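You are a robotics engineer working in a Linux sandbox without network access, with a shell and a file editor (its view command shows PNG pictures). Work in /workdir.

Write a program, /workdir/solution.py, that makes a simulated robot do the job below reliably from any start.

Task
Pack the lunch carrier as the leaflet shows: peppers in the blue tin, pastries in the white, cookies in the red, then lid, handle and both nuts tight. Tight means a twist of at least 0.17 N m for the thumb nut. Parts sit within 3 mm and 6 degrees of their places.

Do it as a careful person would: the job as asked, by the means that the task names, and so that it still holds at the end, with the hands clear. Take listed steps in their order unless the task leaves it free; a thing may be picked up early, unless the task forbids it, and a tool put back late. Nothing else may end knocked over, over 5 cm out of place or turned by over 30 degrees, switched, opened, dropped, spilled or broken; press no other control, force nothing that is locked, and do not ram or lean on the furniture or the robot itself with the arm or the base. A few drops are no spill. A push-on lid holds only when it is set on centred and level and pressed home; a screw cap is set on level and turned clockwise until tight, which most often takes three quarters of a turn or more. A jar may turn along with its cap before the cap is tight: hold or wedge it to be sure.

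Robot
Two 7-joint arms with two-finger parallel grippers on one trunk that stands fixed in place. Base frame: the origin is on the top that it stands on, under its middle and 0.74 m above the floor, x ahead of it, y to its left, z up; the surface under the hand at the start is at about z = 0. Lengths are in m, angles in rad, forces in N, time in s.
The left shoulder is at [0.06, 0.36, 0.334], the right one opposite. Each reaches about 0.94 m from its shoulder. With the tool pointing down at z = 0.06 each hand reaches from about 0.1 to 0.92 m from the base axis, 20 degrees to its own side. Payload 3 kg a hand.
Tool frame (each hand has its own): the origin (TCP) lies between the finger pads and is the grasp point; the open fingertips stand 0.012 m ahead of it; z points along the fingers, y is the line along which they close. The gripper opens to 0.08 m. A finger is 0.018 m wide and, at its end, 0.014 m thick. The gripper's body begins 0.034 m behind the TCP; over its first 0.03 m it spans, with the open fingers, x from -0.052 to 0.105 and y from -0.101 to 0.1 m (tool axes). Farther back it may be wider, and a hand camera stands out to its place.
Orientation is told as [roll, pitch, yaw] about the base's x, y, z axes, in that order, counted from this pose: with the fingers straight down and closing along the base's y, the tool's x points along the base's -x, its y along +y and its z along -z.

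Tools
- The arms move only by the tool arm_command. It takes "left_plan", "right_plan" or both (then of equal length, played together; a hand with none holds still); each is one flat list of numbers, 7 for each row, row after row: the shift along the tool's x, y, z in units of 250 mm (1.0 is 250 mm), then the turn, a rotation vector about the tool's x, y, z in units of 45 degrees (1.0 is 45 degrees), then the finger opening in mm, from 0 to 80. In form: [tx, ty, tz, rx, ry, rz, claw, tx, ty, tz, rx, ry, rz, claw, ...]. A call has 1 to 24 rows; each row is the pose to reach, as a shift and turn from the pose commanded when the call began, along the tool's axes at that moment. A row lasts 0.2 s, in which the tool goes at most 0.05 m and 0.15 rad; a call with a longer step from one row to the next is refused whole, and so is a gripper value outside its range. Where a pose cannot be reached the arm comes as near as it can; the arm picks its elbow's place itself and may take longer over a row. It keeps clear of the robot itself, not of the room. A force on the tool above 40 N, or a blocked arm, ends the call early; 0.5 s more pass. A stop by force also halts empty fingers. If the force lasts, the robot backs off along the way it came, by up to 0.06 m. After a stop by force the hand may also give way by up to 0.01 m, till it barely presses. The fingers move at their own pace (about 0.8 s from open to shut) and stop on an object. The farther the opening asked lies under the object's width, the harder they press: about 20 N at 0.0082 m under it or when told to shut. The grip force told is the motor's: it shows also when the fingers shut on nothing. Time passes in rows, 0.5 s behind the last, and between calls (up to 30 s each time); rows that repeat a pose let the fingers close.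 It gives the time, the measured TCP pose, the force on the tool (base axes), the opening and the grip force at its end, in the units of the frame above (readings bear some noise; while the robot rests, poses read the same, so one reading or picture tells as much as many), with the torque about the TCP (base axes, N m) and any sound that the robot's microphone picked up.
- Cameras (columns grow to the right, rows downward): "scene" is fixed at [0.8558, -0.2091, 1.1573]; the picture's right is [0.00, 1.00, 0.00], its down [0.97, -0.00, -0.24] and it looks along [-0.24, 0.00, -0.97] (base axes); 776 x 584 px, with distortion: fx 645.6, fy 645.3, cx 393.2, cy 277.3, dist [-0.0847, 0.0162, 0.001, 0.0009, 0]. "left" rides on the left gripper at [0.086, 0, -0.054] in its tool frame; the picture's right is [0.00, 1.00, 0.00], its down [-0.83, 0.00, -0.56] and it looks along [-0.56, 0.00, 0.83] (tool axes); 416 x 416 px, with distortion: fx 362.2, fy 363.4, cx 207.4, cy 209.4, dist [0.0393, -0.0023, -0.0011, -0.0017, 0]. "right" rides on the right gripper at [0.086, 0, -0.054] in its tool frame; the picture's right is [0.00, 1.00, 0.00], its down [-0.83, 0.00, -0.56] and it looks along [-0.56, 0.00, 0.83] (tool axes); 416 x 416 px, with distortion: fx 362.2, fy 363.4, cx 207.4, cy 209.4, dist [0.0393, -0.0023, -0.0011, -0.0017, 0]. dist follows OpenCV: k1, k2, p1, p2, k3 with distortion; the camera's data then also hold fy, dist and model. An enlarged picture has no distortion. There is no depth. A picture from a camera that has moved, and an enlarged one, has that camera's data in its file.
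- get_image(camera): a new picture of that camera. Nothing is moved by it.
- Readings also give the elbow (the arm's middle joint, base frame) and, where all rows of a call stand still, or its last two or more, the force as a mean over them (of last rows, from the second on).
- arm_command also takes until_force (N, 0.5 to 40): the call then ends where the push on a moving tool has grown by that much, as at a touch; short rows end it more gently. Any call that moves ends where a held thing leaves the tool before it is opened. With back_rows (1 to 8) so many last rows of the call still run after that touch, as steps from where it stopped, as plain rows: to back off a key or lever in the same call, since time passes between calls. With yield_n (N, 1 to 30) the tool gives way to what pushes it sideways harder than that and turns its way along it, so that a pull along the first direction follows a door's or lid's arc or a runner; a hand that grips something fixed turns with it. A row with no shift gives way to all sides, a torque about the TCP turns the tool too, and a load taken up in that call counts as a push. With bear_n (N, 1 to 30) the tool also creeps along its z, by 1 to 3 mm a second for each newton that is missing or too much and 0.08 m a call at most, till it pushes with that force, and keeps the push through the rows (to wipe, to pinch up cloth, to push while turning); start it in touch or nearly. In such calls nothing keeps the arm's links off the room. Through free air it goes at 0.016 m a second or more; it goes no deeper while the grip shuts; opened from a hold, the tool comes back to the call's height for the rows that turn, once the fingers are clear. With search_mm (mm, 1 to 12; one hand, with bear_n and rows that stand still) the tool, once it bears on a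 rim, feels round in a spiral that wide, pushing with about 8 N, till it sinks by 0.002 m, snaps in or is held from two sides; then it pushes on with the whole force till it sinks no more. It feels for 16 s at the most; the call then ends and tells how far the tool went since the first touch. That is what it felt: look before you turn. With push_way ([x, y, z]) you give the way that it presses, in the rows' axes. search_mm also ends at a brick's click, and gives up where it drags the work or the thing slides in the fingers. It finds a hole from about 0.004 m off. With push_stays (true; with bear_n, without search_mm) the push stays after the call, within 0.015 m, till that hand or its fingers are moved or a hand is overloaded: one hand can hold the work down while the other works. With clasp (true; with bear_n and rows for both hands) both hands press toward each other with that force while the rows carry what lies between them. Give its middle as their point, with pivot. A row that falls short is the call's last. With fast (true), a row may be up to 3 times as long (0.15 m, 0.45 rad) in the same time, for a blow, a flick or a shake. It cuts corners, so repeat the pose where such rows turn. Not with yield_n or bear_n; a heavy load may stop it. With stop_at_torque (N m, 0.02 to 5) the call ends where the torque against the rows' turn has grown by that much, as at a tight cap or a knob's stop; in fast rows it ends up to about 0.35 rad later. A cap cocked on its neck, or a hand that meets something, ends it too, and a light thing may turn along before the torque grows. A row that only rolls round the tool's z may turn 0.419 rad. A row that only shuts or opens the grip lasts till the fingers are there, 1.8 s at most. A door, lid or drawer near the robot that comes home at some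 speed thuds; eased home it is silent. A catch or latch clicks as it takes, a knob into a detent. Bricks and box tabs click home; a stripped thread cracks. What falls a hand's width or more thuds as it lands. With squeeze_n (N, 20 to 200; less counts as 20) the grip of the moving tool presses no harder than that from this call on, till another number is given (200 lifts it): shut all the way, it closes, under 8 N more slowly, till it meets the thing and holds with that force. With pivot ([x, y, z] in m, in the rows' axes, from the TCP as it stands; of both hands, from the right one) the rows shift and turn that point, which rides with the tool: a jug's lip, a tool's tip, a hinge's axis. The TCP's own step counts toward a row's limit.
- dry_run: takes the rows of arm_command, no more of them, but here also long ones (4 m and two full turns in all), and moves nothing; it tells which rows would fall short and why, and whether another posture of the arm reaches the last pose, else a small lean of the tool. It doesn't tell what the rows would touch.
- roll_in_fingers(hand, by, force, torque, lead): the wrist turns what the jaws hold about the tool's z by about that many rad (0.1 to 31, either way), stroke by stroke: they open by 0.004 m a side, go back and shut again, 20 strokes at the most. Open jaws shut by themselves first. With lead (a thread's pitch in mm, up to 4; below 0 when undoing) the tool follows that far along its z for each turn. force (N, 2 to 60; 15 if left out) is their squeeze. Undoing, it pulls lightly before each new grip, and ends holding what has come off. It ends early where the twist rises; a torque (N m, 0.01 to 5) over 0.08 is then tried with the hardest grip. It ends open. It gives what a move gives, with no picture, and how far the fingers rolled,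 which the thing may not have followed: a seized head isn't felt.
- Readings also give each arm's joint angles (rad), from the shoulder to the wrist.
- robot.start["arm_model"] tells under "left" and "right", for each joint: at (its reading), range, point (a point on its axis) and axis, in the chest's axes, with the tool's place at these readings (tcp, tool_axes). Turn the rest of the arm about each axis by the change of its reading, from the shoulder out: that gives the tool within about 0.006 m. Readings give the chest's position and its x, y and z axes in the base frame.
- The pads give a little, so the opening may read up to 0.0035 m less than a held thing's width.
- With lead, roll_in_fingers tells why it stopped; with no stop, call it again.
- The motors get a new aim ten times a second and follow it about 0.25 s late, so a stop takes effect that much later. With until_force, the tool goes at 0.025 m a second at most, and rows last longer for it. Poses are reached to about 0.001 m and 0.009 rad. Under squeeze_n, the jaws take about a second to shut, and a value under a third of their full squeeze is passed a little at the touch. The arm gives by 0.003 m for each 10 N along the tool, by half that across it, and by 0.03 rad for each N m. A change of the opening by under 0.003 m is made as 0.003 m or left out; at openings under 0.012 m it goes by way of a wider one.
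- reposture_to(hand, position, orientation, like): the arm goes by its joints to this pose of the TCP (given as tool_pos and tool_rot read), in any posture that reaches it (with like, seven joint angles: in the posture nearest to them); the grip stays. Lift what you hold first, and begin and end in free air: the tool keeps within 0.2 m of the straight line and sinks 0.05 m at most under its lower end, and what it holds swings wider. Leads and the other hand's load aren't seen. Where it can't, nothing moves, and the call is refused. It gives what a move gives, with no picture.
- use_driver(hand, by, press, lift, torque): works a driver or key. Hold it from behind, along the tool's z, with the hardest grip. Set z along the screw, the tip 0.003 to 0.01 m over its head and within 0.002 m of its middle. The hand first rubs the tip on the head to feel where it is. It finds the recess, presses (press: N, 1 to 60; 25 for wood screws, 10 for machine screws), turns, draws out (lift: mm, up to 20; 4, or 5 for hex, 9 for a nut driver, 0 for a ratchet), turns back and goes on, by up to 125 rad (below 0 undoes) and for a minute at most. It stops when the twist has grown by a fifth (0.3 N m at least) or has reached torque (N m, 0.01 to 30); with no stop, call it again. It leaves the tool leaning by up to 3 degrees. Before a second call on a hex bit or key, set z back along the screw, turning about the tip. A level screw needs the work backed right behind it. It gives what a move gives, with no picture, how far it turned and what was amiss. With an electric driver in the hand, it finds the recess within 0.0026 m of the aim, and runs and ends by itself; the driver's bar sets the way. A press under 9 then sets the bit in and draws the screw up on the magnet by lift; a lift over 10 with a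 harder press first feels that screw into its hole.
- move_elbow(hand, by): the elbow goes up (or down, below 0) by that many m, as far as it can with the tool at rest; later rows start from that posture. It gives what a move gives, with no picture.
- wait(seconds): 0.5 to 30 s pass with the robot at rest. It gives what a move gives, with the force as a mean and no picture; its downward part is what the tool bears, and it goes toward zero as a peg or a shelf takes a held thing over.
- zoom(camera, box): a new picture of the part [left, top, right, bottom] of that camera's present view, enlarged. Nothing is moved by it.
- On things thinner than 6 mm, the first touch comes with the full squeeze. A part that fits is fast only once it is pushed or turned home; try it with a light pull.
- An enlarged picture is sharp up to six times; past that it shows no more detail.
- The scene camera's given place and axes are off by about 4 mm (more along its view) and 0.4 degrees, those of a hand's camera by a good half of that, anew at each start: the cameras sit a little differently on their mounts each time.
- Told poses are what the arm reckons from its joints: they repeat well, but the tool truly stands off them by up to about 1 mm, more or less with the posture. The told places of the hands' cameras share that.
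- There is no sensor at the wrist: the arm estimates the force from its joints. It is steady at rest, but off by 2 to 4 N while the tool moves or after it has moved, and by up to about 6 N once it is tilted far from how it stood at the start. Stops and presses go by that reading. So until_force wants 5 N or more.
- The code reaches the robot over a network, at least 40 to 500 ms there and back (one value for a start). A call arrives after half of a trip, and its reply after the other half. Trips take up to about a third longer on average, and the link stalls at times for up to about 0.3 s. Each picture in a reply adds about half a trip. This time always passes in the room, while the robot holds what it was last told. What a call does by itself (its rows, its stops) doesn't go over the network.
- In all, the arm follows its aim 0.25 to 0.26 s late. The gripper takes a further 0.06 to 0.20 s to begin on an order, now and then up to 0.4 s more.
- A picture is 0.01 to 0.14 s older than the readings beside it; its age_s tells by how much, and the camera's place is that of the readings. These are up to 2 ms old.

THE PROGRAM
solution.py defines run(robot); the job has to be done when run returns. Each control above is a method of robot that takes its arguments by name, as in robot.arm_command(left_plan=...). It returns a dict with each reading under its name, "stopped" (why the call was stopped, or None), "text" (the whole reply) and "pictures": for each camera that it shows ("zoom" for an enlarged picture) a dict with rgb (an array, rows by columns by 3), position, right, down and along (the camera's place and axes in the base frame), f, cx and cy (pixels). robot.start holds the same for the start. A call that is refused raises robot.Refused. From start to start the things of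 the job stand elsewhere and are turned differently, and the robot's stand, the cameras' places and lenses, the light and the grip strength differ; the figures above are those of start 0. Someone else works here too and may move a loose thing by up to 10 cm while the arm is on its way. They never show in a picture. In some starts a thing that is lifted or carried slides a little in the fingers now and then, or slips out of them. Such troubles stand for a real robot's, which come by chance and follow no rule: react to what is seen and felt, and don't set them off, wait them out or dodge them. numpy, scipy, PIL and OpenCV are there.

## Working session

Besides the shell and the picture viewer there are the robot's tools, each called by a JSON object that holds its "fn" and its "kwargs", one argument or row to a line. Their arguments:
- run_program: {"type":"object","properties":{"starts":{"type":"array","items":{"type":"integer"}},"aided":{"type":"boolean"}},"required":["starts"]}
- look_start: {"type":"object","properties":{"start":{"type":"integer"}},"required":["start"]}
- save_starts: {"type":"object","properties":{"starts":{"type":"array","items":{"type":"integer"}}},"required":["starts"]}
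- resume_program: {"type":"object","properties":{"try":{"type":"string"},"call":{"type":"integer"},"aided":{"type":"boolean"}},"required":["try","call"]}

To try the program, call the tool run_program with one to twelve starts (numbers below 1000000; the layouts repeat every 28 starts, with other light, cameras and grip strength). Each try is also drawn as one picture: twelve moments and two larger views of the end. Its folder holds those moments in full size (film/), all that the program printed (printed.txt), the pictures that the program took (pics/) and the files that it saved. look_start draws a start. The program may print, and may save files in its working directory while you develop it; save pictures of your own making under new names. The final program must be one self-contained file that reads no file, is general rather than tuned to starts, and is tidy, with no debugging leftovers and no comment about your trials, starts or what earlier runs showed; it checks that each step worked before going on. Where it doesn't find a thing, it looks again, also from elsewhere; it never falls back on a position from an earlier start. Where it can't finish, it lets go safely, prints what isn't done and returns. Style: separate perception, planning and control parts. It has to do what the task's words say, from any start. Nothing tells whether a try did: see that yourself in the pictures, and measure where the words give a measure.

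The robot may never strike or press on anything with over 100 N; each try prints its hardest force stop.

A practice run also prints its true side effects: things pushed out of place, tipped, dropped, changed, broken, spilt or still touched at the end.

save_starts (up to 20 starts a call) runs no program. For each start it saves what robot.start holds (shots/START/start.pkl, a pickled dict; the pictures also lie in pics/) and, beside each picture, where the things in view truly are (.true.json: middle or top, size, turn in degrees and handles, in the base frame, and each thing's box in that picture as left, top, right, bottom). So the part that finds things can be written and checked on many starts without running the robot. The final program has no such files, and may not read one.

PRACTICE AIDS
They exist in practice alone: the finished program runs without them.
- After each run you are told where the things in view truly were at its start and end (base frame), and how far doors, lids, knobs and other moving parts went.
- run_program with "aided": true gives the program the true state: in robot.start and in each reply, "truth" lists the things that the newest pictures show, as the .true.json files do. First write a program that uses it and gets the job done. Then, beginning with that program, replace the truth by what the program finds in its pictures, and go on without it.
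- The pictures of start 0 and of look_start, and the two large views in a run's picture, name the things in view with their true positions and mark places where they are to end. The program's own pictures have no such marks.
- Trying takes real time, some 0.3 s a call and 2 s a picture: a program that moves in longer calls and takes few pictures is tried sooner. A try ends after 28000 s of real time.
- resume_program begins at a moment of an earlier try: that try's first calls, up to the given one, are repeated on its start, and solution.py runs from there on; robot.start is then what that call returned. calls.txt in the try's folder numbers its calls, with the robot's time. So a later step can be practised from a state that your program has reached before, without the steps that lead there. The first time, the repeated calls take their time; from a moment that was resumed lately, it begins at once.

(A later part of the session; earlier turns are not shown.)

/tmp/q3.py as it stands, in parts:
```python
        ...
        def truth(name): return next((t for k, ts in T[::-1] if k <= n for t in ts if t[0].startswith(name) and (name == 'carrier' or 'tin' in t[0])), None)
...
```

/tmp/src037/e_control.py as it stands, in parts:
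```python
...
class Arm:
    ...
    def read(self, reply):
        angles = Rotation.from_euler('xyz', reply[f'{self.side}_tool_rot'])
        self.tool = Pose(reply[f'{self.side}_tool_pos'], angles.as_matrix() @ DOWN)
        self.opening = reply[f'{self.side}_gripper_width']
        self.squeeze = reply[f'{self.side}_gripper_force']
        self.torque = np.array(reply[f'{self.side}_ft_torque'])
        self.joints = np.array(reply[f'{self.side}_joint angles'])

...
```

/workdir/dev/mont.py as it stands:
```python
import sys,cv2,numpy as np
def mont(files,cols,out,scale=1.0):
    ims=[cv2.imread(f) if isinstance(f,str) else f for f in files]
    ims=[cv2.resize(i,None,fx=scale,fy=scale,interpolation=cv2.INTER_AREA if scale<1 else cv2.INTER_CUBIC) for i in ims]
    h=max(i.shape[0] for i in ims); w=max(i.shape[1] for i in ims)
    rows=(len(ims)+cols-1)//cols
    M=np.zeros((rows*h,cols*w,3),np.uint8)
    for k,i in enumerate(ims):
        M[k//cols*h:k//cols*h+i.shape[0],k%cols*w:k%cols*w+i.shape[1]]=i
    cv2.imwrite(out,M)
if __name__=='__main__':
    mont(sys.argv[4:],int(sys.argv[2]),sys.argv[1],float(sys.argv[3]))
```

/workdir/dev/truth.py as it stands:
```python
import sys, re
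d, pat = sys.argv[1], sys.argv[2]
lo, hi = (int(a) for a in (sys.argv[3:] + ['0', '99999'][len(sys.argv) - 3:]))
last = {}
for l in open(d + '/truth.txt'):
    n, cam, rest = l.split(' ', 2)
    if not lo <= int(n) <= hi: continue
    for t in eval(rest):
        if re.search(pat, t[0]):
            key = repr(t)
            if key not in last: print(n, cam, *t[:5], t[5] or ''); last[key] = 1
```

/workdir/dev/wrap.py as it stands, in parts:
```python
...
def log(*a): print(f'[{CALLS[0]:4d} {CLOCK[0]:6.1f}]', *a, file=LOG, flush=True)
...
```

View /workdir/v/p.png

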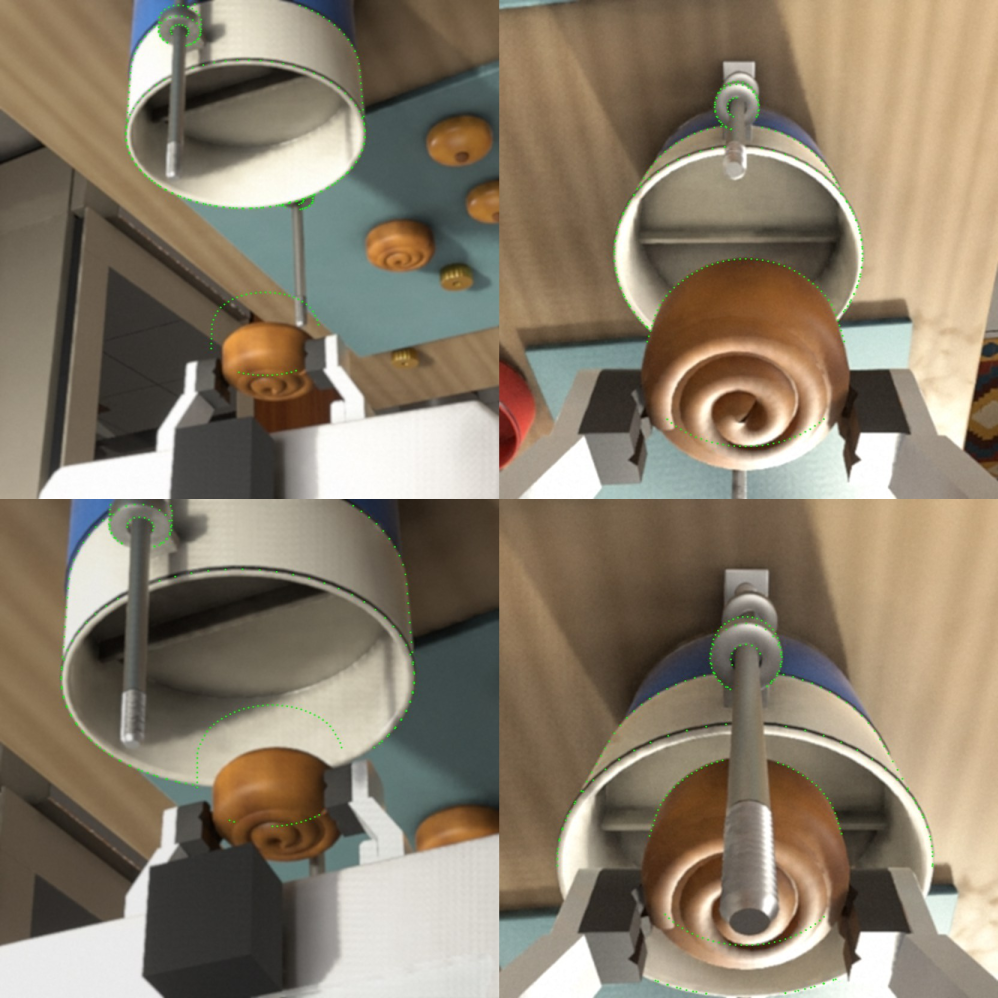

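```bash
cd /workdir; grep -n -B16 -m1 "MISHAP.*cookie is not held" runs/037_start107/log.txt | cut -c1-270; echo; grep -n -B16 -A10 -m1 "MISHAP.*cookie met" runs/037_start98/log.txt | cut -c1-270; python3 dev/truth.py runs/037_start107 cookie 280 420 | cut -c1-200 | head -5
```

```text
401-[ 265  512.7] pick cookie 
402-[ 266  515.8]     arm {'left_plan': 9} l [487.3 -27.4  69.3] h-105.0 F[ 0.4  0.8 -1.1] Tz0.12 w53.2/0.0  
403-[ 267  515.8]  fit064 pick | cookie p=[488.01 -21.04   8.  ] yaw=-105.0 tilt=0.0 q=0.91 d=[-0.43  0.52  0.  ] r=[-0.  0. -0.] slips [[0.0, 0.0, 0.2]] 
404-[ 268  518.8]     arm {'left_plan': 3, 'until_force': 6.0} l [486.9 -26.7  24.8] h-104.9 F[-0.1  1.3 -0.5] Tz0.16 w53.2/0.1  
405-[ 269  521.0]     arm {'left_plan': 1, 'squeeze_n': 20} l [486.9 -26.6  24.8] h-104.9 F[-0.3  1.2 -0.6] Tz0.18 w37.8/10.7  
406-[ 270  522.2]     arm {'left_plan': 2} l [486.3 -26.2  49.3] h-104.9 F[ 0.4  0.7 -1.8] Tz-0.13 w37.8/11.3  
407-[ 271  522.2]  fit065 holds | cookie p=[488.07 -19.9   32.64] yaw=-105.0 tilt=2.7 q=0.69 d=[0.17 0.33 0.13] r=[ 2.64 -0.67 -0.  ] slips [[-0.3, 0.0, -0.0]] paint 1.00 cpu 0.1
408-[ 271  522.2] pick -> True cpu 0.5
409-[ 272  524.7]     arm {'left_plan': 6} l [ 548.  -166.3  195.6] h-135.9 F[-2.   0.7 -2.3] Tz0.07 w37.8/10.8  
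410-[ 274  524.7] gauge left  red tin
411-[ 274  524.7]  fit066 gauge | cookie p=[ 553.12 -161.72  178.82] yaw=-136.0 tilt=0.7 q=0.75 d=[0.88 0.48 0.13] r=[ 0.26  0.06 -0.01] | red tin p=[ 529.29 -184.83   92.2 ] yaw=-1.7 tilt=0.0 q=0.76 d=[-0.54 -0.35  0.  ] r=[-0.   0.  -0.5] slips [[-0.8, 0.6, 0.2], [0.0
412-[ 274  524.7] gauge -> load in tool [ 5.79  0.3  17.18] nominal [ 4.24  0.   17.04] rot [0.25 2.95 0.13] cpu 1.4
413-[ 275  529.2]     arm {'left_plan': 4, 'until_force': 6.0} l [ 547.6 -167.6  151.8] h-136.8 F[-1.3 -0.3  0.7] Tz0.1 w35.2/0.5 stopped in row 4 (left hand): the held thing left the tool; the commanded pose is now the measured one heard: crash stopped in row 4 (left h
414-[ 276  530.2]     arm {'left_plan': 1, 'until_force': 6.0} l [ 547.9 -166.8  147.8] h-136.8 F[-1.8  0.4  1.5] Tz-0.11 w35.5/0.0  
415-[ 278  530.2] gauge left  red tin
416-[ 278  530.2]  fit067 gauge | cookie p=[ 550.43 -164.77  129.8 ] yaw=-136.9 tilt=3.8 q=0.19 d=[-3.16 -2.78 -1.18] r=[ 2.43 -2.93 -0.01] | red tin p=[ 530.22 -184.94   92.2 ] yaw=-1.9 tilt=0.0 q=0.68 d=[ 0.93 -0.11 -0.  ] r=[-0.   -0.   -0.22] slips [[0.0, 0.3, 0.1],
417:[ 278  530.2] MISHAP in gauge the cookie is not held as was thought

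584-[ 373  835.3]     arm {'right_plan': 8} r [ 371.  -413.3  363.3] h60.2 F[0.2 1.4 1.1] Tz0.31 w21.0/0.1  
585-[ 374  837.0]     elbow right [-0.37 -0.84 -0.04  2.77  0.46  1.19 -1.61]  
586-[ 376  837.0] choose -> left pick [461.91 -24.38  24.5 ] h-75 lean 6 release [ 489.23 -164.39  114.7 ] h-57 lean 6 gripcost 0 cpu 0.8
587-[ 376  837.0] pick cookie 
588-[ 377  840.8]     arm {'left_plan': 8} l [462.  -24.7  69.3] h-74.9 F[ 0.   0.6 -0.7] Tz-0.18 w52.3/0.0  
589-[ 378  840.8]  fit085 pick | cookie p=[460.78 -18.33   8.  ] yaw=-75.0 tilt=0.0 q=0.90 d=[ 0.43  0.26 -0.  ] r=[-0. -0.  0.] slips [[-0.0, -0.0, 0.0]] 
590-[ 379  844.4]     arm {'left_plan': 3, 'until_force': 6.0} l [462.8 -25.1  24.8] h-74.9 F[-1.7 -0.4  1.5] Tz-0.1 w52.3/0.1  
591-[ 380  846.4]     arm {'left_plan': 1, 'squeeze_n': 20} l [462.7 -24.8  24.5] h-74.9 F[-1.8 -0.5  1.7] Tz-0.1 w38.0/11.2  
592-[ 381  847.7]     arm {'left_plan': 2} l [462.3 -24.1  49.6] h-74.9 F[ 0.8 -0.9  0.6] Tz-0.1 w38.0/10.7  
593-[ 382  847.7]  fit086 holds | cookie p=[460.49 -17.45  32.63] yaw=-75.0 tilt=2.2 q=0.73 d=[ 0.02 -0.27 -0.46] r=[ 2.18  0.64 -0.  ] slips [[0.2, 0.1, 0.1]] paint 1.00 cpu 0.1
594-[ 382  847.7] pick -> True cpu 0.4
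595-[ 383  850.7]     arm {'left_plan': 6} l [ 489.  -164.6  195.9] h-56.8 F[-0.7  3.5  0. ] Tz-0.06 w38.0/11.1  
596-[ 385  850.7] gauge left  red tin
597-[ 385  850.7]  fit087 gauge | cookie p=[ 485.3  -158.57  178.93] yaw=-56.9 tilt=0.1 q=0.78 d=[-0.22  0.79  0.21] r=[-0.36  0.02 -0.01] | red tin p=[ 502.97 -186.97   92.2 ] yaw=78.0 tilt=0.0 q=0.77 d=[-0.5 -0.7 -0. ] r=[-0.    0.   -0.02] slips [[-0.5, -1.1, 1.5], [
598-[ 385  850.7] gauge -> load in tool [ 5.81  0.16 17.44] nominal [ 4.24  0.   17.04] rot [0.25 1.85 0.16] cpu 1.0
599-[ 386  856.4]     arm {'left_plan': 4, 'until_force': 6.0} l [ 488.9 -166.5  152.9] h-57.0 F[0.8 0.1 2.4] Tz-0.02 w38.0/11.1 l changed by as much as was asked; the commanded pose now lies on the row's line, as far along as the tool got 
600:[ 386  856.4] MISHAP in fill the cookie met something on its way into the red tin
601-[ 386  856.4] take_stock
602-[ 387  857.6]     arm {'left_plan': 1} l [ 488.6 -166.3  196.2] h-57.0 F[-1.8 -0.3  1. ] Tz-0.05 w38.0/10.4  
603-[ 388  857.6]  fit088 holds | cookie p=[ 485.   -160.55  179.57] yaw=-57.1 tilt=0.5 q=0.81 d=[ 0.12 -0.34  0.36] r=[0.56 0.26 0.  ] slips [[0.2, 0.2, -0.1]] paint 1.00 cpu 0.1
604-[ 388  857.6] set_down left 
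605-[ 389  860.9]     arm {'left_plan': 6} l [462.6 -24.5  50.2] h-74.8 F[ 0.2 -2.7  0.6] Tz-0.15 w38.0/11.4  
606-[ 390  862.8]     arm {'left_plan': 2, 'until_force': 6.0} l [462.5 -24.7  26.2] h-74.8 F[-0.1 -0.2  1.6] Tz-0.15 w38.0/11.1  
607-[ 391  864.4]     arm {'left_plan': 1} l [462.4 -24.7  26.3] h-74.8 F[-0.1 -0.4  1.7] Tz-0.14 w52.9/0.0  
608-[ 392  865.5]     arm {'left_plan': 1} l [462.3 -24.3  65.9] h-74.8 F[-1.3  0.2  1.2] Tz-0.09 w52.9/0.1  
609-[ 393  867.3]     arm {'left_plan': 4} l [461.8 -24.5 216.8] h-74.7 F[ 1.7  3.3 -1.2] Tz-0.06 w52.9/0.1  
610-[ 393  867.3] survey
280 left syrup cookie [-14.1, 16.6, -60.729] -111.0 1 [-60.741, -60.717] 
280 left syrup cookie [0.478, 0.058, 0.019] 90.0 0 [0.008, 0.03] 
280 left syrup cookie [0.478, 0.136, 0.019] 90.0 0 [0.008, 0.03] 
280 left syrup cookie [0.526, 0.216, 0.019] 55.0 0 [0.008, 0.03] 
352 left syrup cookie [0.477, 0.058, 0.044] 90.0 0 [0.033, 0.055] 
```

```bash
cd /workdir; grep -n -B20 -m1 "MISHAP.*pepper" runs/037_start102/log.txt | cut -c1-330
```

```text
145-[  98  234.2]     arm {'left_plan': 3, 'until_force': 6.0} l [671.  218.   40.7] h-179.9 F[0.3 3.9 1.2] Tz0.14 w51.7/0.1  
146-[  99  236.1]     arm {'left_plan': 1, 'squeeze_n': 20} l [670.8 217.6  40.9] h-179.9 F[0.6 3.9 1.1] Tz0.14 w36.5/12.0  
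147-[ 100  237.3]     arm {'left_plan': 2} l [671.  217.9  65.5] h-179.9 F[1.1 2.  0.6] Tz0.05 w36.5/12.5  
148-[ 101  237.3]  fit022 holds | pepper p=[663.65 217.88  32.52] yaw=-0.0 tilt=1.0 q=0.70 d=[-1.69 -0.12 -0.09] r=[ 0.08 -0.99  0.01] slips [[0.4, 0.5, 0.0]] paint 1.00 cpu 0.1
149-[ 101  237.3] pick -> True cpu 0.4
150-[ 102  241.4]     arm {'left_plan': 13} l [ 416.1 -165.1  212.1] h131.7 F[-0.6  2.4  0. ] Tz-0.05 w36.5/12.7  
151-[ 104  241.4] gauge left  blue tin
152-[ 104  241.4]  fit023 gauge | pepper p=[ 410.05 -158.26  177.96] yaw=-48.3 tilt=0.2 q=0.77 d=[-0.69  1.12 -1.26] r=[ 0.04  0.1  -0.01] | blue tin p=[ 432.47 -183.89    4.3 ] yaw=-3.3 tilt=0.0 q=0.77 d=[-0.12 -0.15  0.  ] r=[0.   0.   0.15] slips [[-0.6, -1.4, -0.6], [0.1, 0.6, -1.2]] paint 1.00 cpu 0.8
153-[ 104  241.4] gauge -> load in tool [-0.72 -0.21 35.33] nominal [ 1.38  0.   33.55] rot [0.16 0.9  0.08] cpu 0.9
154-[ 105  248.9]     arm {'left_plan': 7, 'until_force': 6.0} l [ 416.6 -167.1   97.2] h131.7 F[0.6 2.3 1. ] Tz0.03 w36.5/12.5  
155-[ 107  248.9] gauge left  blue tin
156-[ 107  248.9]  fit024 gauge | pepper p=[ 410.96 -160.48   62.93] yaw=-48.3 tilt=0.4 q=0.74 d=[ 0.28 -0.16 -0.12] r=[-0.04 -0.24  0.03] | blue tin p=[ 432.34 -183.36    4.3 ] yaw=-3.4 tilt=0.0 q=0.70 d=[-0.13  0.53  0.  ] r=[-0.    0.   -0.03] slips [[-0.4, -1.0, -0.7], [0.0, 0.6, -1.7]] paint 1.00 cpu 0.9
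157-[ 107  248.9] gauge -> load in tool [-0.33 -0.37 35.35] nominal [ 1.38  0.   33.55] rot [0.31 1.1  0.02] cpu 0.9
158-[ 108  253.4]     arm {'left_plan': 3, 'until_force': 6.0} l [ 417.5 -166.8   62. ] h131.7 F[1.7 2.4 0.2] Tz0.05 w36.5/12.3  
159-[ 109  254.9]     arm {'left_plan': 1} l [ 417.5 -166.6   61.9] h131.7 F[1.8 2.5 0.7] Tz0.05 w41.6/0.0  
160-[ 110  256.5]     arm {'left_plan': 4} l [ 416.6 -165.8  218. ] h131.7 F[ 0.3  1.8 -0.6] Tz0.05 w41.6/0.0  
161-[ 112  260.3]     arm {'left_plan': 12} l [ 443.1 -142.7  209. ] h-153.1 F[ 0.   2.2 -0.3] Tz-0.04 w41.6/0.0  
162-[ 113  260.3] confirm pepper 
163-[ 113  260.3]  fit025 fit_placed | pepper p=[ 412.84 -162.31    9.64] yaw=-48.4 tilt=0.5 q=0.75 d=[ 1.98 -3.02 -0.66] r=[ 0.24  0.42 -0.  ] | blue tin p=[ 432.55 -184.06    4.3 ] yaw=-3.5 tilt=0.0 q=0.77 d=[ 0.2  -0.69  0.  ] r=[ 0.   -0.   -0.11] slips [[-0.3, 0.6, -1.2], [0.1, -0.3, -1.2]] paint 1.00 cpu 0.8
164-[ 113  260.3]  fit026 fit_placed | pepper p=[ 413.25 -162.44   10.11] yaw=-48.4 tilt=0.0 q=0.75 d=[ 2.24 -3.07 -0.19] r=[ 0.  0. -0.] | blue tin p=[ 432.55 -184.08    4.3 ] yaw=-3.5 tilt=0.0 q=0.77 d=[ 0.2  -0.72  0.  ] r=[ 0.   -0.   -0.13] slips [[-0.3, 0.7, -1.2], [0.1, -0.4, -1.2]] paint 1.00 cpu 0.9
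165:[ 113  260.3] MISHAP in confirm the pepper does not sit in its place
```

```bash
cd /workdir; cat > dev/food2.py <<'EOF'
"""food2.py regex : error of each food just before release, and after (own check, truth); + is inward"""
import sys,re,glob,numpy as np,ast
rows=[]
def vec(s): return np.array(s.split(),float)
for d in sorted(glob.glob('runs/0*')):
    if not re.search(sys.argv[1],d): continue
    try: L=open(d+'/log.txt').read().splitlines()
    except: continue
    T={}
    for l in open(d+'/truth.txt'):
        a,b,c=l.split(' ',2); T[int(a)]=c
    for i,l in enumerate(L):
        if not re.search(r"\] confirm (pepper|pastry|cookie)",l): continue
        js=[j for j in range(i-1,max(i-12,0),-1) if 'gauge -> load' in L[j]]
        if not js or any('MISHAP' in x or 'seek' in x for x in L[js[0]:i]): continue
        j=js[0]; load=vec(re.search(r"load in tool \[(.*?)\] nominal \[(.*?)\]",L[j])[1])-vec(re.search(r"nominal \[(.*?)\]",L[j])[1])
        g=re.search(r"gauge \| (pepper|pastry|cookie) p=\[(.*?)\].*?\| (.*?) p=\[(.*?)\] yaw=(\S+)",L[j-1])
        mv=[x for x in L[j+1:i] if 'until_force' in x]
        if not g or not mv: continue
        arm=re.search(r"\} (.) \[",mv[-1])[1]
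        pos=lambda x: vec(re.search(r" %s \[(.*?)\] h"%arm,x)[1])
        before=pos([x for x in L[:j] if re.search(r"\} .*\b%s \[.*?\] h"%arm,x)][-1]); 
        opened=[x for x in L[j+1:i] if "plan': 1}" in x][0]; after=pos(opened)
        k=re.search(r"\[ *(\d+).*?\| \w+ p=\[(.*?)\].*?\| .*? p=\[(.*?)\] yaw=(\S+)",L[i+1])
        def rel(p,t,yaw,kind):
            a=np.radians(yaw); d=p[:2]-t[:2]; r=np.array([np.cos(a)*d[0]+np.sin(a)*d[1],-np.sin(a)*d[0]+np.cos(a)*d[1]])
            nom=np.array([27.7*np.sign(r[0]),0]) if kind=='pastry' else 22.7*np.sign(r)
            u=nom/np.linalg.norm(nom); e=r-nom
            return np.array([-e@u, u[0]*e[1]-u[1]*e[0]])
        p0=vec(g[2])+after-before; pre=rel(p0,vec(g[4]),float(g[5]),g[1])
        p,t=vec(k[2]),vec(k[3]); own=rel(p,t,float(k[4]),g[1]); tr=np.full(2,np.nan)
        for n in range(int(k[1]),int(k[1])-4,-1):
            if n in T:
                items=ast.literal_eval(T[n]); f=[x for x in items if g[1] in x[0] and np.linalg.norm(np.array(x[1][:2])*1000-p[:2])<8]; tin=[x for x in items if g[3].split()[0] in x[0] and 'tin' in x[0]]
                if f and tin: tr=rel(np.array(f[0][1])*1000,np.array(tin[0][1])*1000,float(k[4]),g[1]); break
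        rows.append((d[5:],g[1],arm,p0[2]-t[2]-6,pre,own,tr,load,re.search(r' w([\d.]+)',opened)[1]))
for kind in sys.argv[2:] or ('pepper','pastry','cookie'):
    R=sorted((r for r in rows if r[1]==kind),key=lambda r:r[3])
    if sys.argv[2:]:
        for r in R: print('%s %s fall %4.1f pre %4.1f %4.1f | own-pre %4.1f %4.1f | own %4.1f %4.1f | true %4.1f %4.1f | load %4.1f %4.1f %4.1f w%s'%(r[0],r[2],r[3],*r[4],*(r[5]-r[4]),*r[5],*r[6],*r[7],r[8]))
    for lo,hi in ((-9,8),(8,40)):
        S=[r for r in R if lo<=r[3]<hi]
        if S:
            pre,own,tr=(np.array([r[k] for r in S]) for k in (4,5,6))
            print(kind,lo,hi,len(S),*[f'{n} {np.nanmean(v,0).round(2)}+-{np.nanstd(v,0).round(2)}' for n,v in (('pre',pre),('own-pre',own-pre),('own',own),('true',tr))])
EOF
python3 dev/food2.py 037 pepper; python3 dev/food2.py 037; python3 dev/food2.py '03[45]'
```

```text
037_start98 l fall  0.7 pre -0.4  0.6 | own-pre  2.4 -1.1 | own  1.9 -0.5 | true  1.0  0.2 | load -1.1  0.3  1.0 w41.8
037_start108 l fall  0.7 pre -0.1 -0.1 | own-pre -0.9 -0.0 | own -1.1 -0.1 | true -0.1 -0.4 | load -1.0 -0.6  2.7 w42.0
037_start102 l fall  0.9 pre  0.5  0.2 | own-pre  0.3  0.0 | own  0.7  0.2 | true  0.2 -0.2 | load  0.3 -0.1  0.8 w41.9
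037_start90 l fall  1.0 pre  0.0 -0.5 | own-pre  0.5  0.9 | own  0.5  0.4 | true  0.1 -0.1 | load  0.6 -0.1  1.0 w41.9
037_start102 l fall  1.0 pre  0.1 -0.3 | own-pre -1.2 -0.1 | own -1.1 -0.4 | true -0.4  0.6 | load -0.8  0.5  0.7 w41.7
037_start103 l fall  1.0 pre  0.3 -0.1 | own-pre  0.1 -1.0 | own  0.4 -1.1 | true  0.9 -0.4 | load -0.3  0.4  0.2 w41.9
037_start98 l fall  1.1 pre  0.4 -0.1 | own-pre  0.4 -1.2 | own  0.7 -1.3 | true  0.7 -1.2 | load -0.3  0.2  1.4 w41.8
037_start100 l fall  1.1 pre -1.3  0.9 | own-pre  1.4 -0.3 | own  0.2  0.6 | true  0.7  0.6 | load -0.6 -0.1  0.0 w41.6
037_start95 l fall  1.2 pre -0.4  0.5 | own-pre  0.5 -0.1 | own  0.2  0.4 | true  0.3  0.9 | load  0.0  0.2  0.3 w42.2
037_start107 l fall  1.2 pre  0.1 -0.4 | own-pre  0.1  0.0 | own  0.1 -0.3 | true  0.3  0.0 | load  0.3 -0.2  1.0 w41.8
037_start95 l fall  1.3 pre  0.1 -0.3 | own-pre  0.2  0.1 | own  0.3 -0.1 | true  0.3 -0.5 | load  0.1  0.1 -0.7 w42.2
037_start105 l fall  1.3 pre -0.3 -0.5 | own-pre -0.2  0.2 | own -0.6 -0.3 | true -1.5 -0.5 | load -0.8  0.3  2.2 w41.9
037_start87 l fall  1.5 pre  0.6  0.7 | own-pre  0.6 -1.0 | own  1.2 -0.2 | true  1.0 -0.4 | load -0.7 -0.1  0.1 w41.6
037_start106 l fall  1.6 pre  0.4  0.2 | own-pre  0.6 -1.0 | own  1.0 -0.8 | true  0.7 -0.3 | load  0.2 -0.2 -0.3 w41.2
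037_start107 l fall  1.7 pre -0.2  0.2 | own-pre  0.1 -0.9 | own -0.1 -0.6 | true -1.2 -1.4 | load -0.2 -0.0 -0.1 w41.8
037_start108 l fall  2.5 pre  0.9 -0.7 | own-pre -0.5 -0.3 | own  0.4 -1.0 | true -0.1 -0.4 | load -1.7  0.8  0.6 w41.2
037_start103 l fall  2.8 pre -0.2 -0.3 | own-pre -0.2  1.1 | own -0.4  0.8 | true -0.7  0.8 | load -1.2  0.6  0.2 w42.0
037_start90 l fall  3.2 pre -0.9  1.2 | own-pre  1.7 -1.3 | own  0.8 -0.1 | true  0.1 -0.0 | load -0.9  0.6 -0.3 w42.0
037_start87 l fall  3.4 pre -0.4  0.3 | own-pre -0.5  0.3 | own -0.9  0.6 | true -1.9  1.0 | load -2.7 -0.2  2.5 w41.6
037_start100 l fall  3.6 pre  0.3  0.2 | own-pre -0.0  0.2 | own  0.3  0.4 | true -0.7  0.4 | load -0.9  0.2  0.1 w41.6
037_start106 l fall  3.7 pre  0.6  0.1 | own-pre  0.1 -0.6 | own  0.7 -0.5 | true  0.2 -1.2 | load  1.1  0.6  0.1 w41.4
037_start87 l fall  4.5 pre  0.3  0.0 | own-pre  0.3 -0.8 | own  0.6 -0.7 | true -0.4 -0.3 | load -0.8 -0.6 -0.2 w41.6
037_start112 l fall  4.7 pre  0.4 -0.5 | own-pre  0.5 -0.2 | own  0.9 -0.7 | true  0.7 -0.4 | load  0.4 -0.0  0.9 w42.0
037_start112 l fall  5.3 pre  0.2 -0.4 | own-pre  0.2 -1.0 | own  0.4 -1.4 | true  0.2 -1.3 | load -0.9  1.4  0.9 w42.0
037_start105 l fall  5.8 pre -0.2 -0.1 | own-pre -0.1  0.5 | own -0.3  0.4 | true -0.7  0.0 | load -1.9 -0.1  0.4 w41.6
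037_start105 l fall  6.5 pre -0.0 -1.1 | own-pre  0.6  1.0 | own  0.5 -0.1 | true  1.1  1.1 | load  1.7 -0.2 -0.4 w41.9
037_start108 l fall  6.5 pre  0.4 -0.0 | own-pre  0.2 -0.4 | own  0.6 -0.4 | true  0.8 -0.9 | load  0.8  0.3  0.5 w42.0
037_start90 l fall  7.6 pre  0.3 -0.3 | own-pre -0.1  0.6 | own  0.3  0.3 | true -0.7 -0.6 | load -1.4  0.5  2.2 w42.0
037_start103 l fall  8.4 pre -0.2  0.2 | own-pre -0.4  0.1 | own -0.6  0.2 | true -1.3  0.0 | load -0.4  0.5  1.9 w42.0
037_start100 l fall  8.5 pre  0.3 -0.8 | own-pre -1.6  0.1 | own -1.3 -0.6 | true -1.3 -0.4 | load -1.5 -0.1  2.3 w41.2
037_start107 l fall  8.7 pre  0.1  0.1 | own-pre -0.2 -0.4 | own -0.0 -0.3 | true  0.3  0.0 | load -0.8 -0.8  1.2 w41.8
037_start100 l fall  9.2 pre  0.7  0.8 | own-pre -1.1 -0.1 | own -0.3  0.7 | true -1.5  1.0 | load -1.0 -0.0  1.4 w41.4
037_start95 l fall  9.4 pre -0.8 -0.5 | own-pre -0.6  0.5 | own -1.4  0.0 | true -1.1 -0.5 | load -1.0  0.6  0.8 w42.2
037_start98 l fall 10.3 pre  0.4  0.4 | own-pre -0.2 -0.3 | own  0.2  0.1 | true  0.2 -0.3 | load -0.7  0.2  1.5 w42.0
037_start112 l fall 12.2 pre -0.9 -0.1 | own-pre  0.2  1.2 | own -0.6  1.1 | true -1.0  0.5 | load  0.0  0.2  1.1 w42.0
037_start103 l fall 12.4 pre  0.1 -0.8 | own-pre -0.1  0.3 | own -0.1 -0.5 | true  0.2 -1.2 | load -0.5 -0.3  0.1 w42.0
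037_start105 l fall 12.4 pre -0.5  0.4 | own-pre  1.2  0.2 | own  0.8  0.6 | true -0.7  0.0 | load  0.5 -0.5  1.2 w41.6
037_start107 l fall 12.6 pre -0.3  0.7 | own-pre  1.8  0.3 | own  1.5  1.0 | true  2.4  0.7 | load  0.0 -0.1  1.0 w41.8
037_start112 l fall 12.6 pre -0.2  0.0 | own-pre -0.5 -0.7 | own -0.6 -0.6 | true -1.0  0.5 | load -0.6  0.3  0.6 w42.0
037_start98 l fall 13.1 pre -0.4 -0.1 | own-pre  1.1  0.3 | own  0.7  0.2 | true -0.3  0.5 | load  0.2 -0.2  0.4 w41.8
037_start87 l fall 13.8 pre  0.3  0.1 | own-pre -1.3 -0.0 | own -1.0  0.1 | true -1.1  0.3 | load  0.1  0.3  0.5 w41.6
037_start90 l fall 13.9 pre  0.2 -0.1 | own-pre -0.2  0.9 | own -0.0  0.8 | true -0.5  0.6 | load  0.6 -0.2  1.8 w42.0
037_start106 l fall 14.1 pre -0.9 -0.3 | own-pre  0.9  0.5 | own  0.1  0.2 | true -1.0  0.6 | load -0.6 -0.1 -0.8 w41.2
037_start95 l fall 14.4 pre  0.3  0.1 | own-pre -0.1  0.2 | own  0.2  0.2 | true -0.4  0.2 | load  0.1  0.2  0.5 w41.8
037_start106 l fall 16.3 pre  0.1 -0.4 | own-pre -0.8 -0.7 | own -0.7 -1.0 | true  0.2 -1.2 | load  1.2  0.6  1.3 w42.3
037_start108 l fall 17.3 pre -0.3  0.1 | own-pre -0.1  0.3 | own -0.4  0.4 | true -0.6  0.8 | load  1.0  0.1 -0.3 w42.0
037_start102 l fall 17.3 pre  1.0 -0.2 | own-pre  1.7  0.6 | own  2.8  0.3 | true  3.0 -0.3 | load -1.7 -0.4  1.8 w41.6
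pepper -9 8 28 pre [ 0.05 -0.01]+-[0.46 0.49] own-pre [ 0.24 -0.22]+-[0.71 0.67] own [ 0.29 -0.24]+-[0.67 0.58] true [ 0.04 -0.18]+-[0.76 0.68]
pepper 8 40 19 pre [-0.05 -0.02]+-[0.51 0.42] own-pre [-0.    0.17]+-[0.94 0.47] own [-0.05  0.15]+-[0.96 0.56] true [-0.29  0.11]+-[1.18 0.62]
pepper -9 8 28 pre [ 0.05 -0.01]+-[0.46 0.49] own-pre [ 0.24 -0.22]+-[0.71 0.67] own [ 0.29 -0.24]+-[0.67 0.58] true [ 0.04 -0.18]+-[0.76 0.68]
pepper 8 40 19 pre [-0.05 -0.02]+-[0.51 0.42] own-pre [-0.    0.17]+-[0.94 0.47] own [-0.05  0.15]+-[0.96 0.56] true [-0.29  0.11]+-[1.18 0.62]
pastry -9 8 9 pre [ 1.17 -0.06]+-[1.01 0.41] own-pre [-2.08  0.22]+-[2.51 1.57] own [-0.91  0.16]+-[2.81 1.62] true [-0.56  0.25]+-[0.66 1.01]
pastry 8 40 12 pre [ 1.34 -0.04]+-[0.77 0.49] own-pre [-1.24  0.67]+-[0.84 1.52] own [0.1  0.64]+-[0.62 1.44] true [0.12 0.51]+-[0.57 1.18]
cookie -9 8 18 pre [ 0.12 -0.09]+-[0.42 0.27] own-pre [0.25 0.07]+-[0.6  0.31] own [ 0.36 -0.02]+-[0.63 0.31] true [ 0.46 -0.01]+-[0.69 0.51]
cookie 8 40 19 pre [0.17 0.15]+-[0.39 0.32] own-pre [ 0.27 -0.13]+-[0.5 0.4] own [0.44 0.02]+-[0.63 0.32] true [0.52 0.1 ]+-[0.96 0.7 ]
pepper -9 8 55 pre [0.02 0.04]+-[0.51 0.45] own-pre [-0.06  0.  ]+-[1.04 0.72] own [-0.04  0.05]+-[0.94 0.78] true [-0.24 -0.  ]+-[0.85 0.81]
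pepper 8 40 40 pre [-0.32  0.04]+-[0.63 0.59] own-pre [0.2  0.09]+-[1.   0.79] own [-0.11  0.13]+-[1.1  0.75] true [-0.45  0.15]+-[1.07 0.66]
pastry -9 8 30 pre [ 0.63 -0.09]+-[0.84 0.5 ] own-pre [-0.41  0.22]+-[0.95 0.69] own [0.22 0.13]+-[0.39 0.51] true [-0.27  0.14]+-[0.54 0.61]
pastry 8 40 16 pre [ 0.25 -0.03]+-[0.72 0.52] own-pre [-0.02  0.  ]+-[0.76 1.03] own [ 0.23 -0.03]+-[0.47 0.74] true [-0.28  0.01]+-[0.68 0.66]
cookie -9 8 41 pre [-0.13  0.04]+-[0.31 0.4 ] own-pre [ 0.47 -0.02]+-[0.65 0.38] own [0.34 0.02]+-[0.62 0.46] true [ 0.42 -0.08]+-[0.76 0.65]
cookie 8 40 46 pre [-0.29 -0.05]+-[0.48 0.45] own-pre [ 0.95 -0.07]+-[0.6  0.48] own [ 0.65 -0.12]+-[0.59 0.45] true [0.72 0.01]+-[0.7  0.58]
```

```bash
cd /workdir; grep -n -B12 -m1 "MISHAP.*cookie is not in the fingers" runs/037_start98/log.txt | cut -c1-300; grep -h "heard" runs/03[4-7]*/log.txt | grep -o "heard: [a-z]*" | sort | uniq -c; grep -l "heard: crash" runs/0*/log.txt
```

```text
723-[ 451 1000.1] choose cookie  
724-[ 453 1000.1] choose -> left pick [406.51 179.33  24.5 ] h-30 lean 6 release [ 480.44 -201.35  114.7 ] h33 lean 6 gripcost 0 cpu 0.7
725-[ 453 1000.1] pick cookie 
726-[ 454 1009.5]     arm {'left_plan': 18} l [406.  179.2  69.3] h-29.9 F[-1.2 -0.7  2.1] Tz-0.1 w53.1/0.1  
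727-[ 455 1009.5]  fit109 pick | cookie p=[401.83 182.86   8.  ] yaw=-30.0 tilt=0.0 q=0.90 d=[0.52 0.53 0.  ] r=[0. 0. 0.] slips [[-0.0, -0.0, 0.1]] 
728-[ 456 1013.1]     arm {'left_plan': 3, 'until_force': 6.0} l [407.  180.   24.5] h-30.0 F[-2.3  0.4  4.5] Tz0.03 w53.1/0.1  
729-[ 457 1015.1]     arm {'left_plan': 1, 'squeeze_n': 20} l [406.9 180.   24.6] h-30.1 F[-2.4  0.3  4.6] Tz0.03 w37.8/14.6  
730-[ 458 1016.4]     arm {'left_plan': 2} l [406.6 180.4  49.7] h-30.0 F[ 0.3  0.5 -1.2] Tz0.04 w37.8/14.9  
731-[ 459 1016.4]  fit110 holds | cookie p=[401.44 183.33  32.5 ] yaw=-29.9 tilt=2.1 q=0.86 d=[ 0.24 -0.17 -0.6 ] r=[ 1.04  1.84 -0.  ] slips [[0.0, 0.1, 0.1]] paint 1.00 cpu 0.1
732-[ 459 1016.4] pick -> True cpu 0.4
733-[ 460 1019.0]     arm {'left_plan': 11} l [434.7  35.5 107.3] h-6.2 F[-1.2  0.3  0.2] Tz-0.18 w36.3/0.4 stopped in row 4 (left hand): the held thing left the tool; the commanded pose is now the measured one heard: crash stopped in row 4 (left hand): the held thing left the tool; the commanded po
734-[ 461 1019.0]  fit111 holds | cookie p=[429.1   35.94  91.55] yaw=-6.1 tilt=1.5 q=0.06 d=[ 0.1  -0.19  1.52] r=[-0.13  0.04 -0.  ] slips [[0.0, 0.7, -0.3]] paint 0.00 cpu 0.1
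735:[ 461 1019.0] MISHAP in fill the cookie is not in the fingers
      2 heard: crash
      1 heard: thud
runs/025_start22/log.txt
runs/037_start107/log.txt
runs/037_start98/log.txt
```

```bash
cd /workdir; grep -h "heard" runs/037_start{98,107}/log.txt runs/025_start22/log.txt | cut -c1-700; grep -h -B3 "heard" runs/025_start22/log.txt | cut -c1-200;  for s in 98 107; do grep "squeeze_n': 200" runs/037_start$s/log.txt | grep -o 'w[0-9.]*/[0-9.]*' | head -2; done; grep -h -A2 "DROP cookie" runs/033*/log.txt | cut -c1-220; grep -n -B4 "MISHAP.*cookie is not in the f" runs/03[2-5]*/log.txt | grep " arm " | cut -c1-250; python3 dev/mont.py v/p.png 2 0.5 runs/037_start98/fit111_holds.jpg runs/037_start98/fit112*.jpg runs/037_start107/fit067_gauge.jpg runs/037_start107/fit069*.jpg
```

```text
[ 460 1019.0]     arm {'left_plan': 11} l [434.7  35.5 107.3] h-6.2 F[-1.2  0.3  0.2] Tz-0.18 w36.3/0.4 stopped in row 4 (left hand): the held thing left the tool; the commanded pose is now the measured one heard: crash stopped in row 4 (left hand): the held thing left the tool; the commanded pose is now the measured one
[ 275  529.2]     arm {'left_plan': 4, 'until_force': 6.0} l [ 547.6 -167.6  151.8] h-136.8 F[-1.3 -0.3  0.7] Tz0.1 w35.2/0.5 stopped in row 4 (left hand): the held thing left the tool; the commanded pose is now the measured one heard: crash stopped in row 4 (left hand): the held thing left the tool; the commanded pose is now the measured one
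[ 238  450.6]     arm {'left_plan': 2} l [425.6 204.   26.3] h-45.1 F[-1.9  0.9 -1.5] Tz0.18 w37.4/0.0 ol passed its limit at 40 N (the readings are from after the stop); the commanded pose is now the measured one heard: crash stops so far: 1, the hardest at 40 N stopped in row 1 (left hand): the force on the tool passed its limit at 40 N (the readings are from after the stop); the commanded pose is now the mea
[ 235  444.8]  fit050 pick | cookie p=[420.54 208.94   8.  ] yaw=-45.0 tilt=0.0 q=0.89 d=[ 0.19  0.12 -0.  ] r=[-0.  0. -0.] slips [[-0.0, 0.0, 0.3]] 
[ 236  448.0]     arm {'left_plan': 3, 'until_force': 6.0} l [424.9 204.5  25.2] h-45.2 F[ 0.5  0.2 -1. ] Tz0.31 w53.3/0.0  
[ 237  449.8]     arm {'left_plan': 1, 'squeeze_n': 20} l [425.  204.4  25.2] h-45.2 F[-0.4  1.  -0.1] Tz0.27 w37.4/15.5  
[ 238  450.6]     arm {'left_plan': 2} l [425.6 204.   26.3] h-45.1 F[-1.9  0.9 -1.5] Tz0.18 w37.4/0.0 ol passed its limit at 40 N (the readings are from after the stop); the commanded pose is now the
w3.8/37.0
w3.8/37.0
w3.7/34.9
w3.7/35.2
[ 199  384.6] DROP cookie 0 [ 434.66 -140.07  190.25]
[ 200  384.6]  fit037 holds | cookie p=[ 436.26 -142.2   178.79] yaw=-43.8 tilt=1.9 q=0.32 d=[ 1.97 -2.05 -0.46] r=[-0.17  1.76 -0.08] slips [[-0.2, 0.8, 0.1]] paint 0.00 cpu 0.1
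[ 200  384.6] MISHAP in fill the cookie is not in the fingers
--
[ 223  424.5] DROP cookie 10 [ 434.54 -140.52  190.91]
[ 224  424.5]  fit041 holds | cookie p=[ 435.96 -142.51  178.3 ] yaw=-43.8 tilt=2.2 q=0.32 d=[ 1.83 -1.88 -1.61] r=[-0.3   2.12 -0.08] slips [[-0.2, 0.7, 0.4]] paint 0.00 cpu 0.1
[ 224  424.5] MISHAP in fill the cookie is not in the fingers
runs/033_start17/log.txt-289-[ 198  383.4]     arm {'left_plan': 9} l [ 438.7 -144.2  196.5] h-43.8 F[0.1 0.6 0.6] Tz-0.08 w50.3/0.1  
runs/033_start17/log.txt-290-[ 199  384.6]     arm {'left_plan': 1} l [ 438.7 -144.1  196.5] h-43.8 F[0.  0.5 0.7] Tz-0.08 w36.4/0.0  
runs/033_start17/log.txt-337-[ 222  423.3]     arm {'left_plan': 8} l [ 438.5 -144.3  197. ] h-43.7 F[0.  0.1 1.3] Tz-0.05 w50.7/0.1  
runs/033_start17/log.txt-338-[ 223  424.5]     arm {'left_plan': 1} l [ 438.5 -144.4  197. ] h-43.7 F[-0.1  0.3  1.2] Tz-0.05 w35.5/0.2  
runs/034_start64/log.txt-549-[ 366  685.8]     arm {'left_plan': 1, 'squeeze_n': 20} l [536.   72.4  24.9] h-135.0 F[-0.4 -1.4 -1.4] Tz-0.01 w38.0/5.4  
runs/034_start64/log.txt-550-[ 367  687.3]     arm {'left_plan': 2} l [535.5  72.5  50. ] h-135.1 F[ 0.5 -2.6 -2.2] Tz-0.04 w36.2/0.1 stopped in row 2 (left hand): the held thing left the tool; the commanded pose is now the measured one 
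runs/034_start64/log.txt-551-[ 368  688.1]     arm {'left_plan': 1} l [535.5  72.5  49.9] h-135.1 F[ 0.5 -2.6 -2.3] Tz-0.03 w36.2/0.0  
runs/035_start70/log.txt-353-[ 242  488.4]     arm {'left_plan': 6} l [ 480.6 -116.   188.9] h-63.4 F[-0.3  1.5  0.7] Tz0.15 w35.7/0.0 stopped in row 5 (left hand): the held thing left the tool; the commanded pose is now the measured one heard: thud 
```

View /workdir/v/p.png

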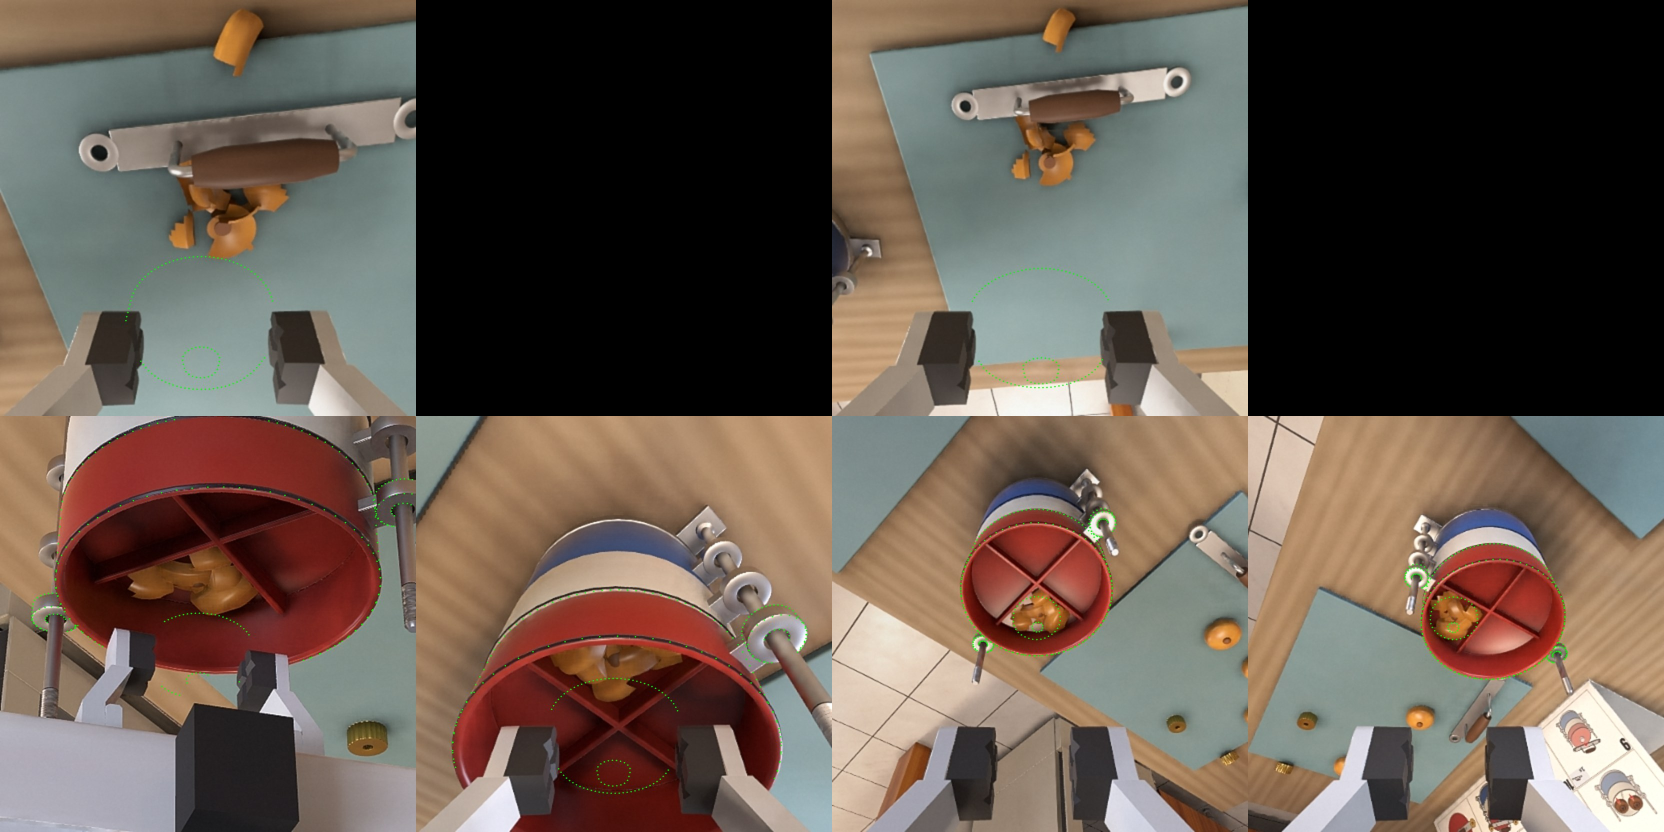

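```bash
cd /workdir; python3 - <<'EOF'
import glob,re
for d in sorted(glob.glob('runs/03[2457]_*')):
    L=open(d+'/log.txt').read().splitlines(); kind=None
    for i,l in enumerate(L):
        m=re.search(r'\] pick (\w+( tin)?)',l)
        if m and '->' not in l: kind=m[1]
        if 'left the tool' in l and kind!='pastry' and 'squeeze_n' not in l:
            w=lambda x:re.findall(r' w([\d.]+/[\d.]+)',x)
            prev=[w(x) for x in L[max(0,i-8):i] if ' arm ' in x and w(x)][-1]
            nxt=[w(x)[0] for x in L[i+1:i+6] if w(x)][:2]
            fit=[x for x in L[i+1:i+5] if ' fit' in x]
            f=re.search(r'q=(\S+) d=\[(.*?)\] r=\[(.*?)\]',fit[0]).groups() if fit else ''
            lost=any('MISHAP' in x for x in L[i+1:i+7])
            print(d[5:],re.search(r'\[ *(\d+) +([\d.]+)',l).groups(),kind,re.search(r"plan': (\d+)",l)[1],re.search(r'row (\d+)',l)[1],'z',re.search(r' [lr] \[.*? +(\S+) *\] h',l)[1],prev,'->',w(l),nxt,re.findall('heard: \w+',l),' '.join(' '.join(f).split()),'LOST' if lost else '')
EOF
```

```text
034_start63 ('32', '82.7') blue tin 2 2 z 84.4 ['3.5/43.1'] -> ['0.0/31.6'] ['0.0/31.3', '0.0/31.4'] [] 0.18 -0.38 2.7 -0.76 1.95 1.28 0.07 LOST
034_start63 ('412', '673.2') nut 15 3 z 75. ['24.2/42.8'] -> ['0.0/33.4'] ['0.0/33.2'] [] 0.14 0.43 0.78 -2.05 -0.37 0.13 -0. LOST
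034_start64 ('33', '86.4') blue tin 12 5 z 361.5 ['3.8/19.7'] -> ['79.9/0.0', '0.0/15.7'] ['79.9/0.0'] [] 0.25 -1. 0.95 -0.22 1.17 2.33 -0.03 LOST
034_start64 ('367', '687.3') cookie 2 2 z 50. ['38.0/5.4'] -> ['36.2/0.1'] ['36.2/0.0'] [] 0.07 -1.87 -2.26 3.11 0.17 -0.15 -0. LOST
034_start68 ('33', '88.5') blue tin 13 4 z 360.9 ['3.8/37.3'] -> ['80.2/0.1', '0.0/27.6'] ['80.2/0.1'] [] 0.11 0.91 -2.02 0.55 -1.26 -0.82 0.02 LOST
035_start70 ('242', '488.4') cookie 6 5 z 188.9 ['38.1/9.5'] -> ['35.7/0.0'] ['35.7/0.0'] ['heard: thud'] 0.33 -1.83 3.57 -0.19 -1.28 0.06 -0.02 LOST
035_start70 ('402', '780.4') nut 4 1 z 53.6 ['16.6/0.0'] -> ['0.0/25.1'] ['0.0/24.9', '0.0/25.6'] [] 0.15 -0.09 -0.21 0.22 0.25 -0.03 0. 
035_start82 ('220', '466.7') red tin 4 1 z 74. ['7.8/0.0'] -> ['0.0/28.5'] ['0.0/28.3', '0.0/28.8'] [] 0.20 0.14 -0.89 -1.14 -3.1 -0.29 -2.17 
037_start107 ('275', '529.2') cookie 4 4 z 151.8 ['37.8/10.8'] -> ['35.2/0.5'] ['35.5/0.0'] ['heard: crash'] 0.19 -3.16 -2.78 -1.18 2.43 -2.93 -0.01 LOST
037_start108 ('279', '548.9') red tin 12 12 z 66.1 ['52.8/0.1'] -> ['0.0/32.8'] ['0.0/32.7', '0.0/32.6'] [] 0.47 2.24 1.72 2.28 2.36 -4.33 0.12 LOST
037_start98 ('330', '740.2') red tin 16 7 z 166.7 ['4.0/36.9'] -> ['0.0/28.7'] ['0.0/28.7', '0.0/29.4'] [] 0.07 1.75 0.46 0.61 0.01 2.83 0.04 LOST
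037_start98 ('460', '1019.0') cookie 11 4 z 107.3 ['37.8/14.9'] -> ['36.3/0.4'] ['36.3/0.0'] ['heard: crash'] 0.06 0.1 -0.19 1.52 -0.13 0.04 -0. LOST<stdin>:14: SyntaxWarning: invalid escape sequence '\w'
```

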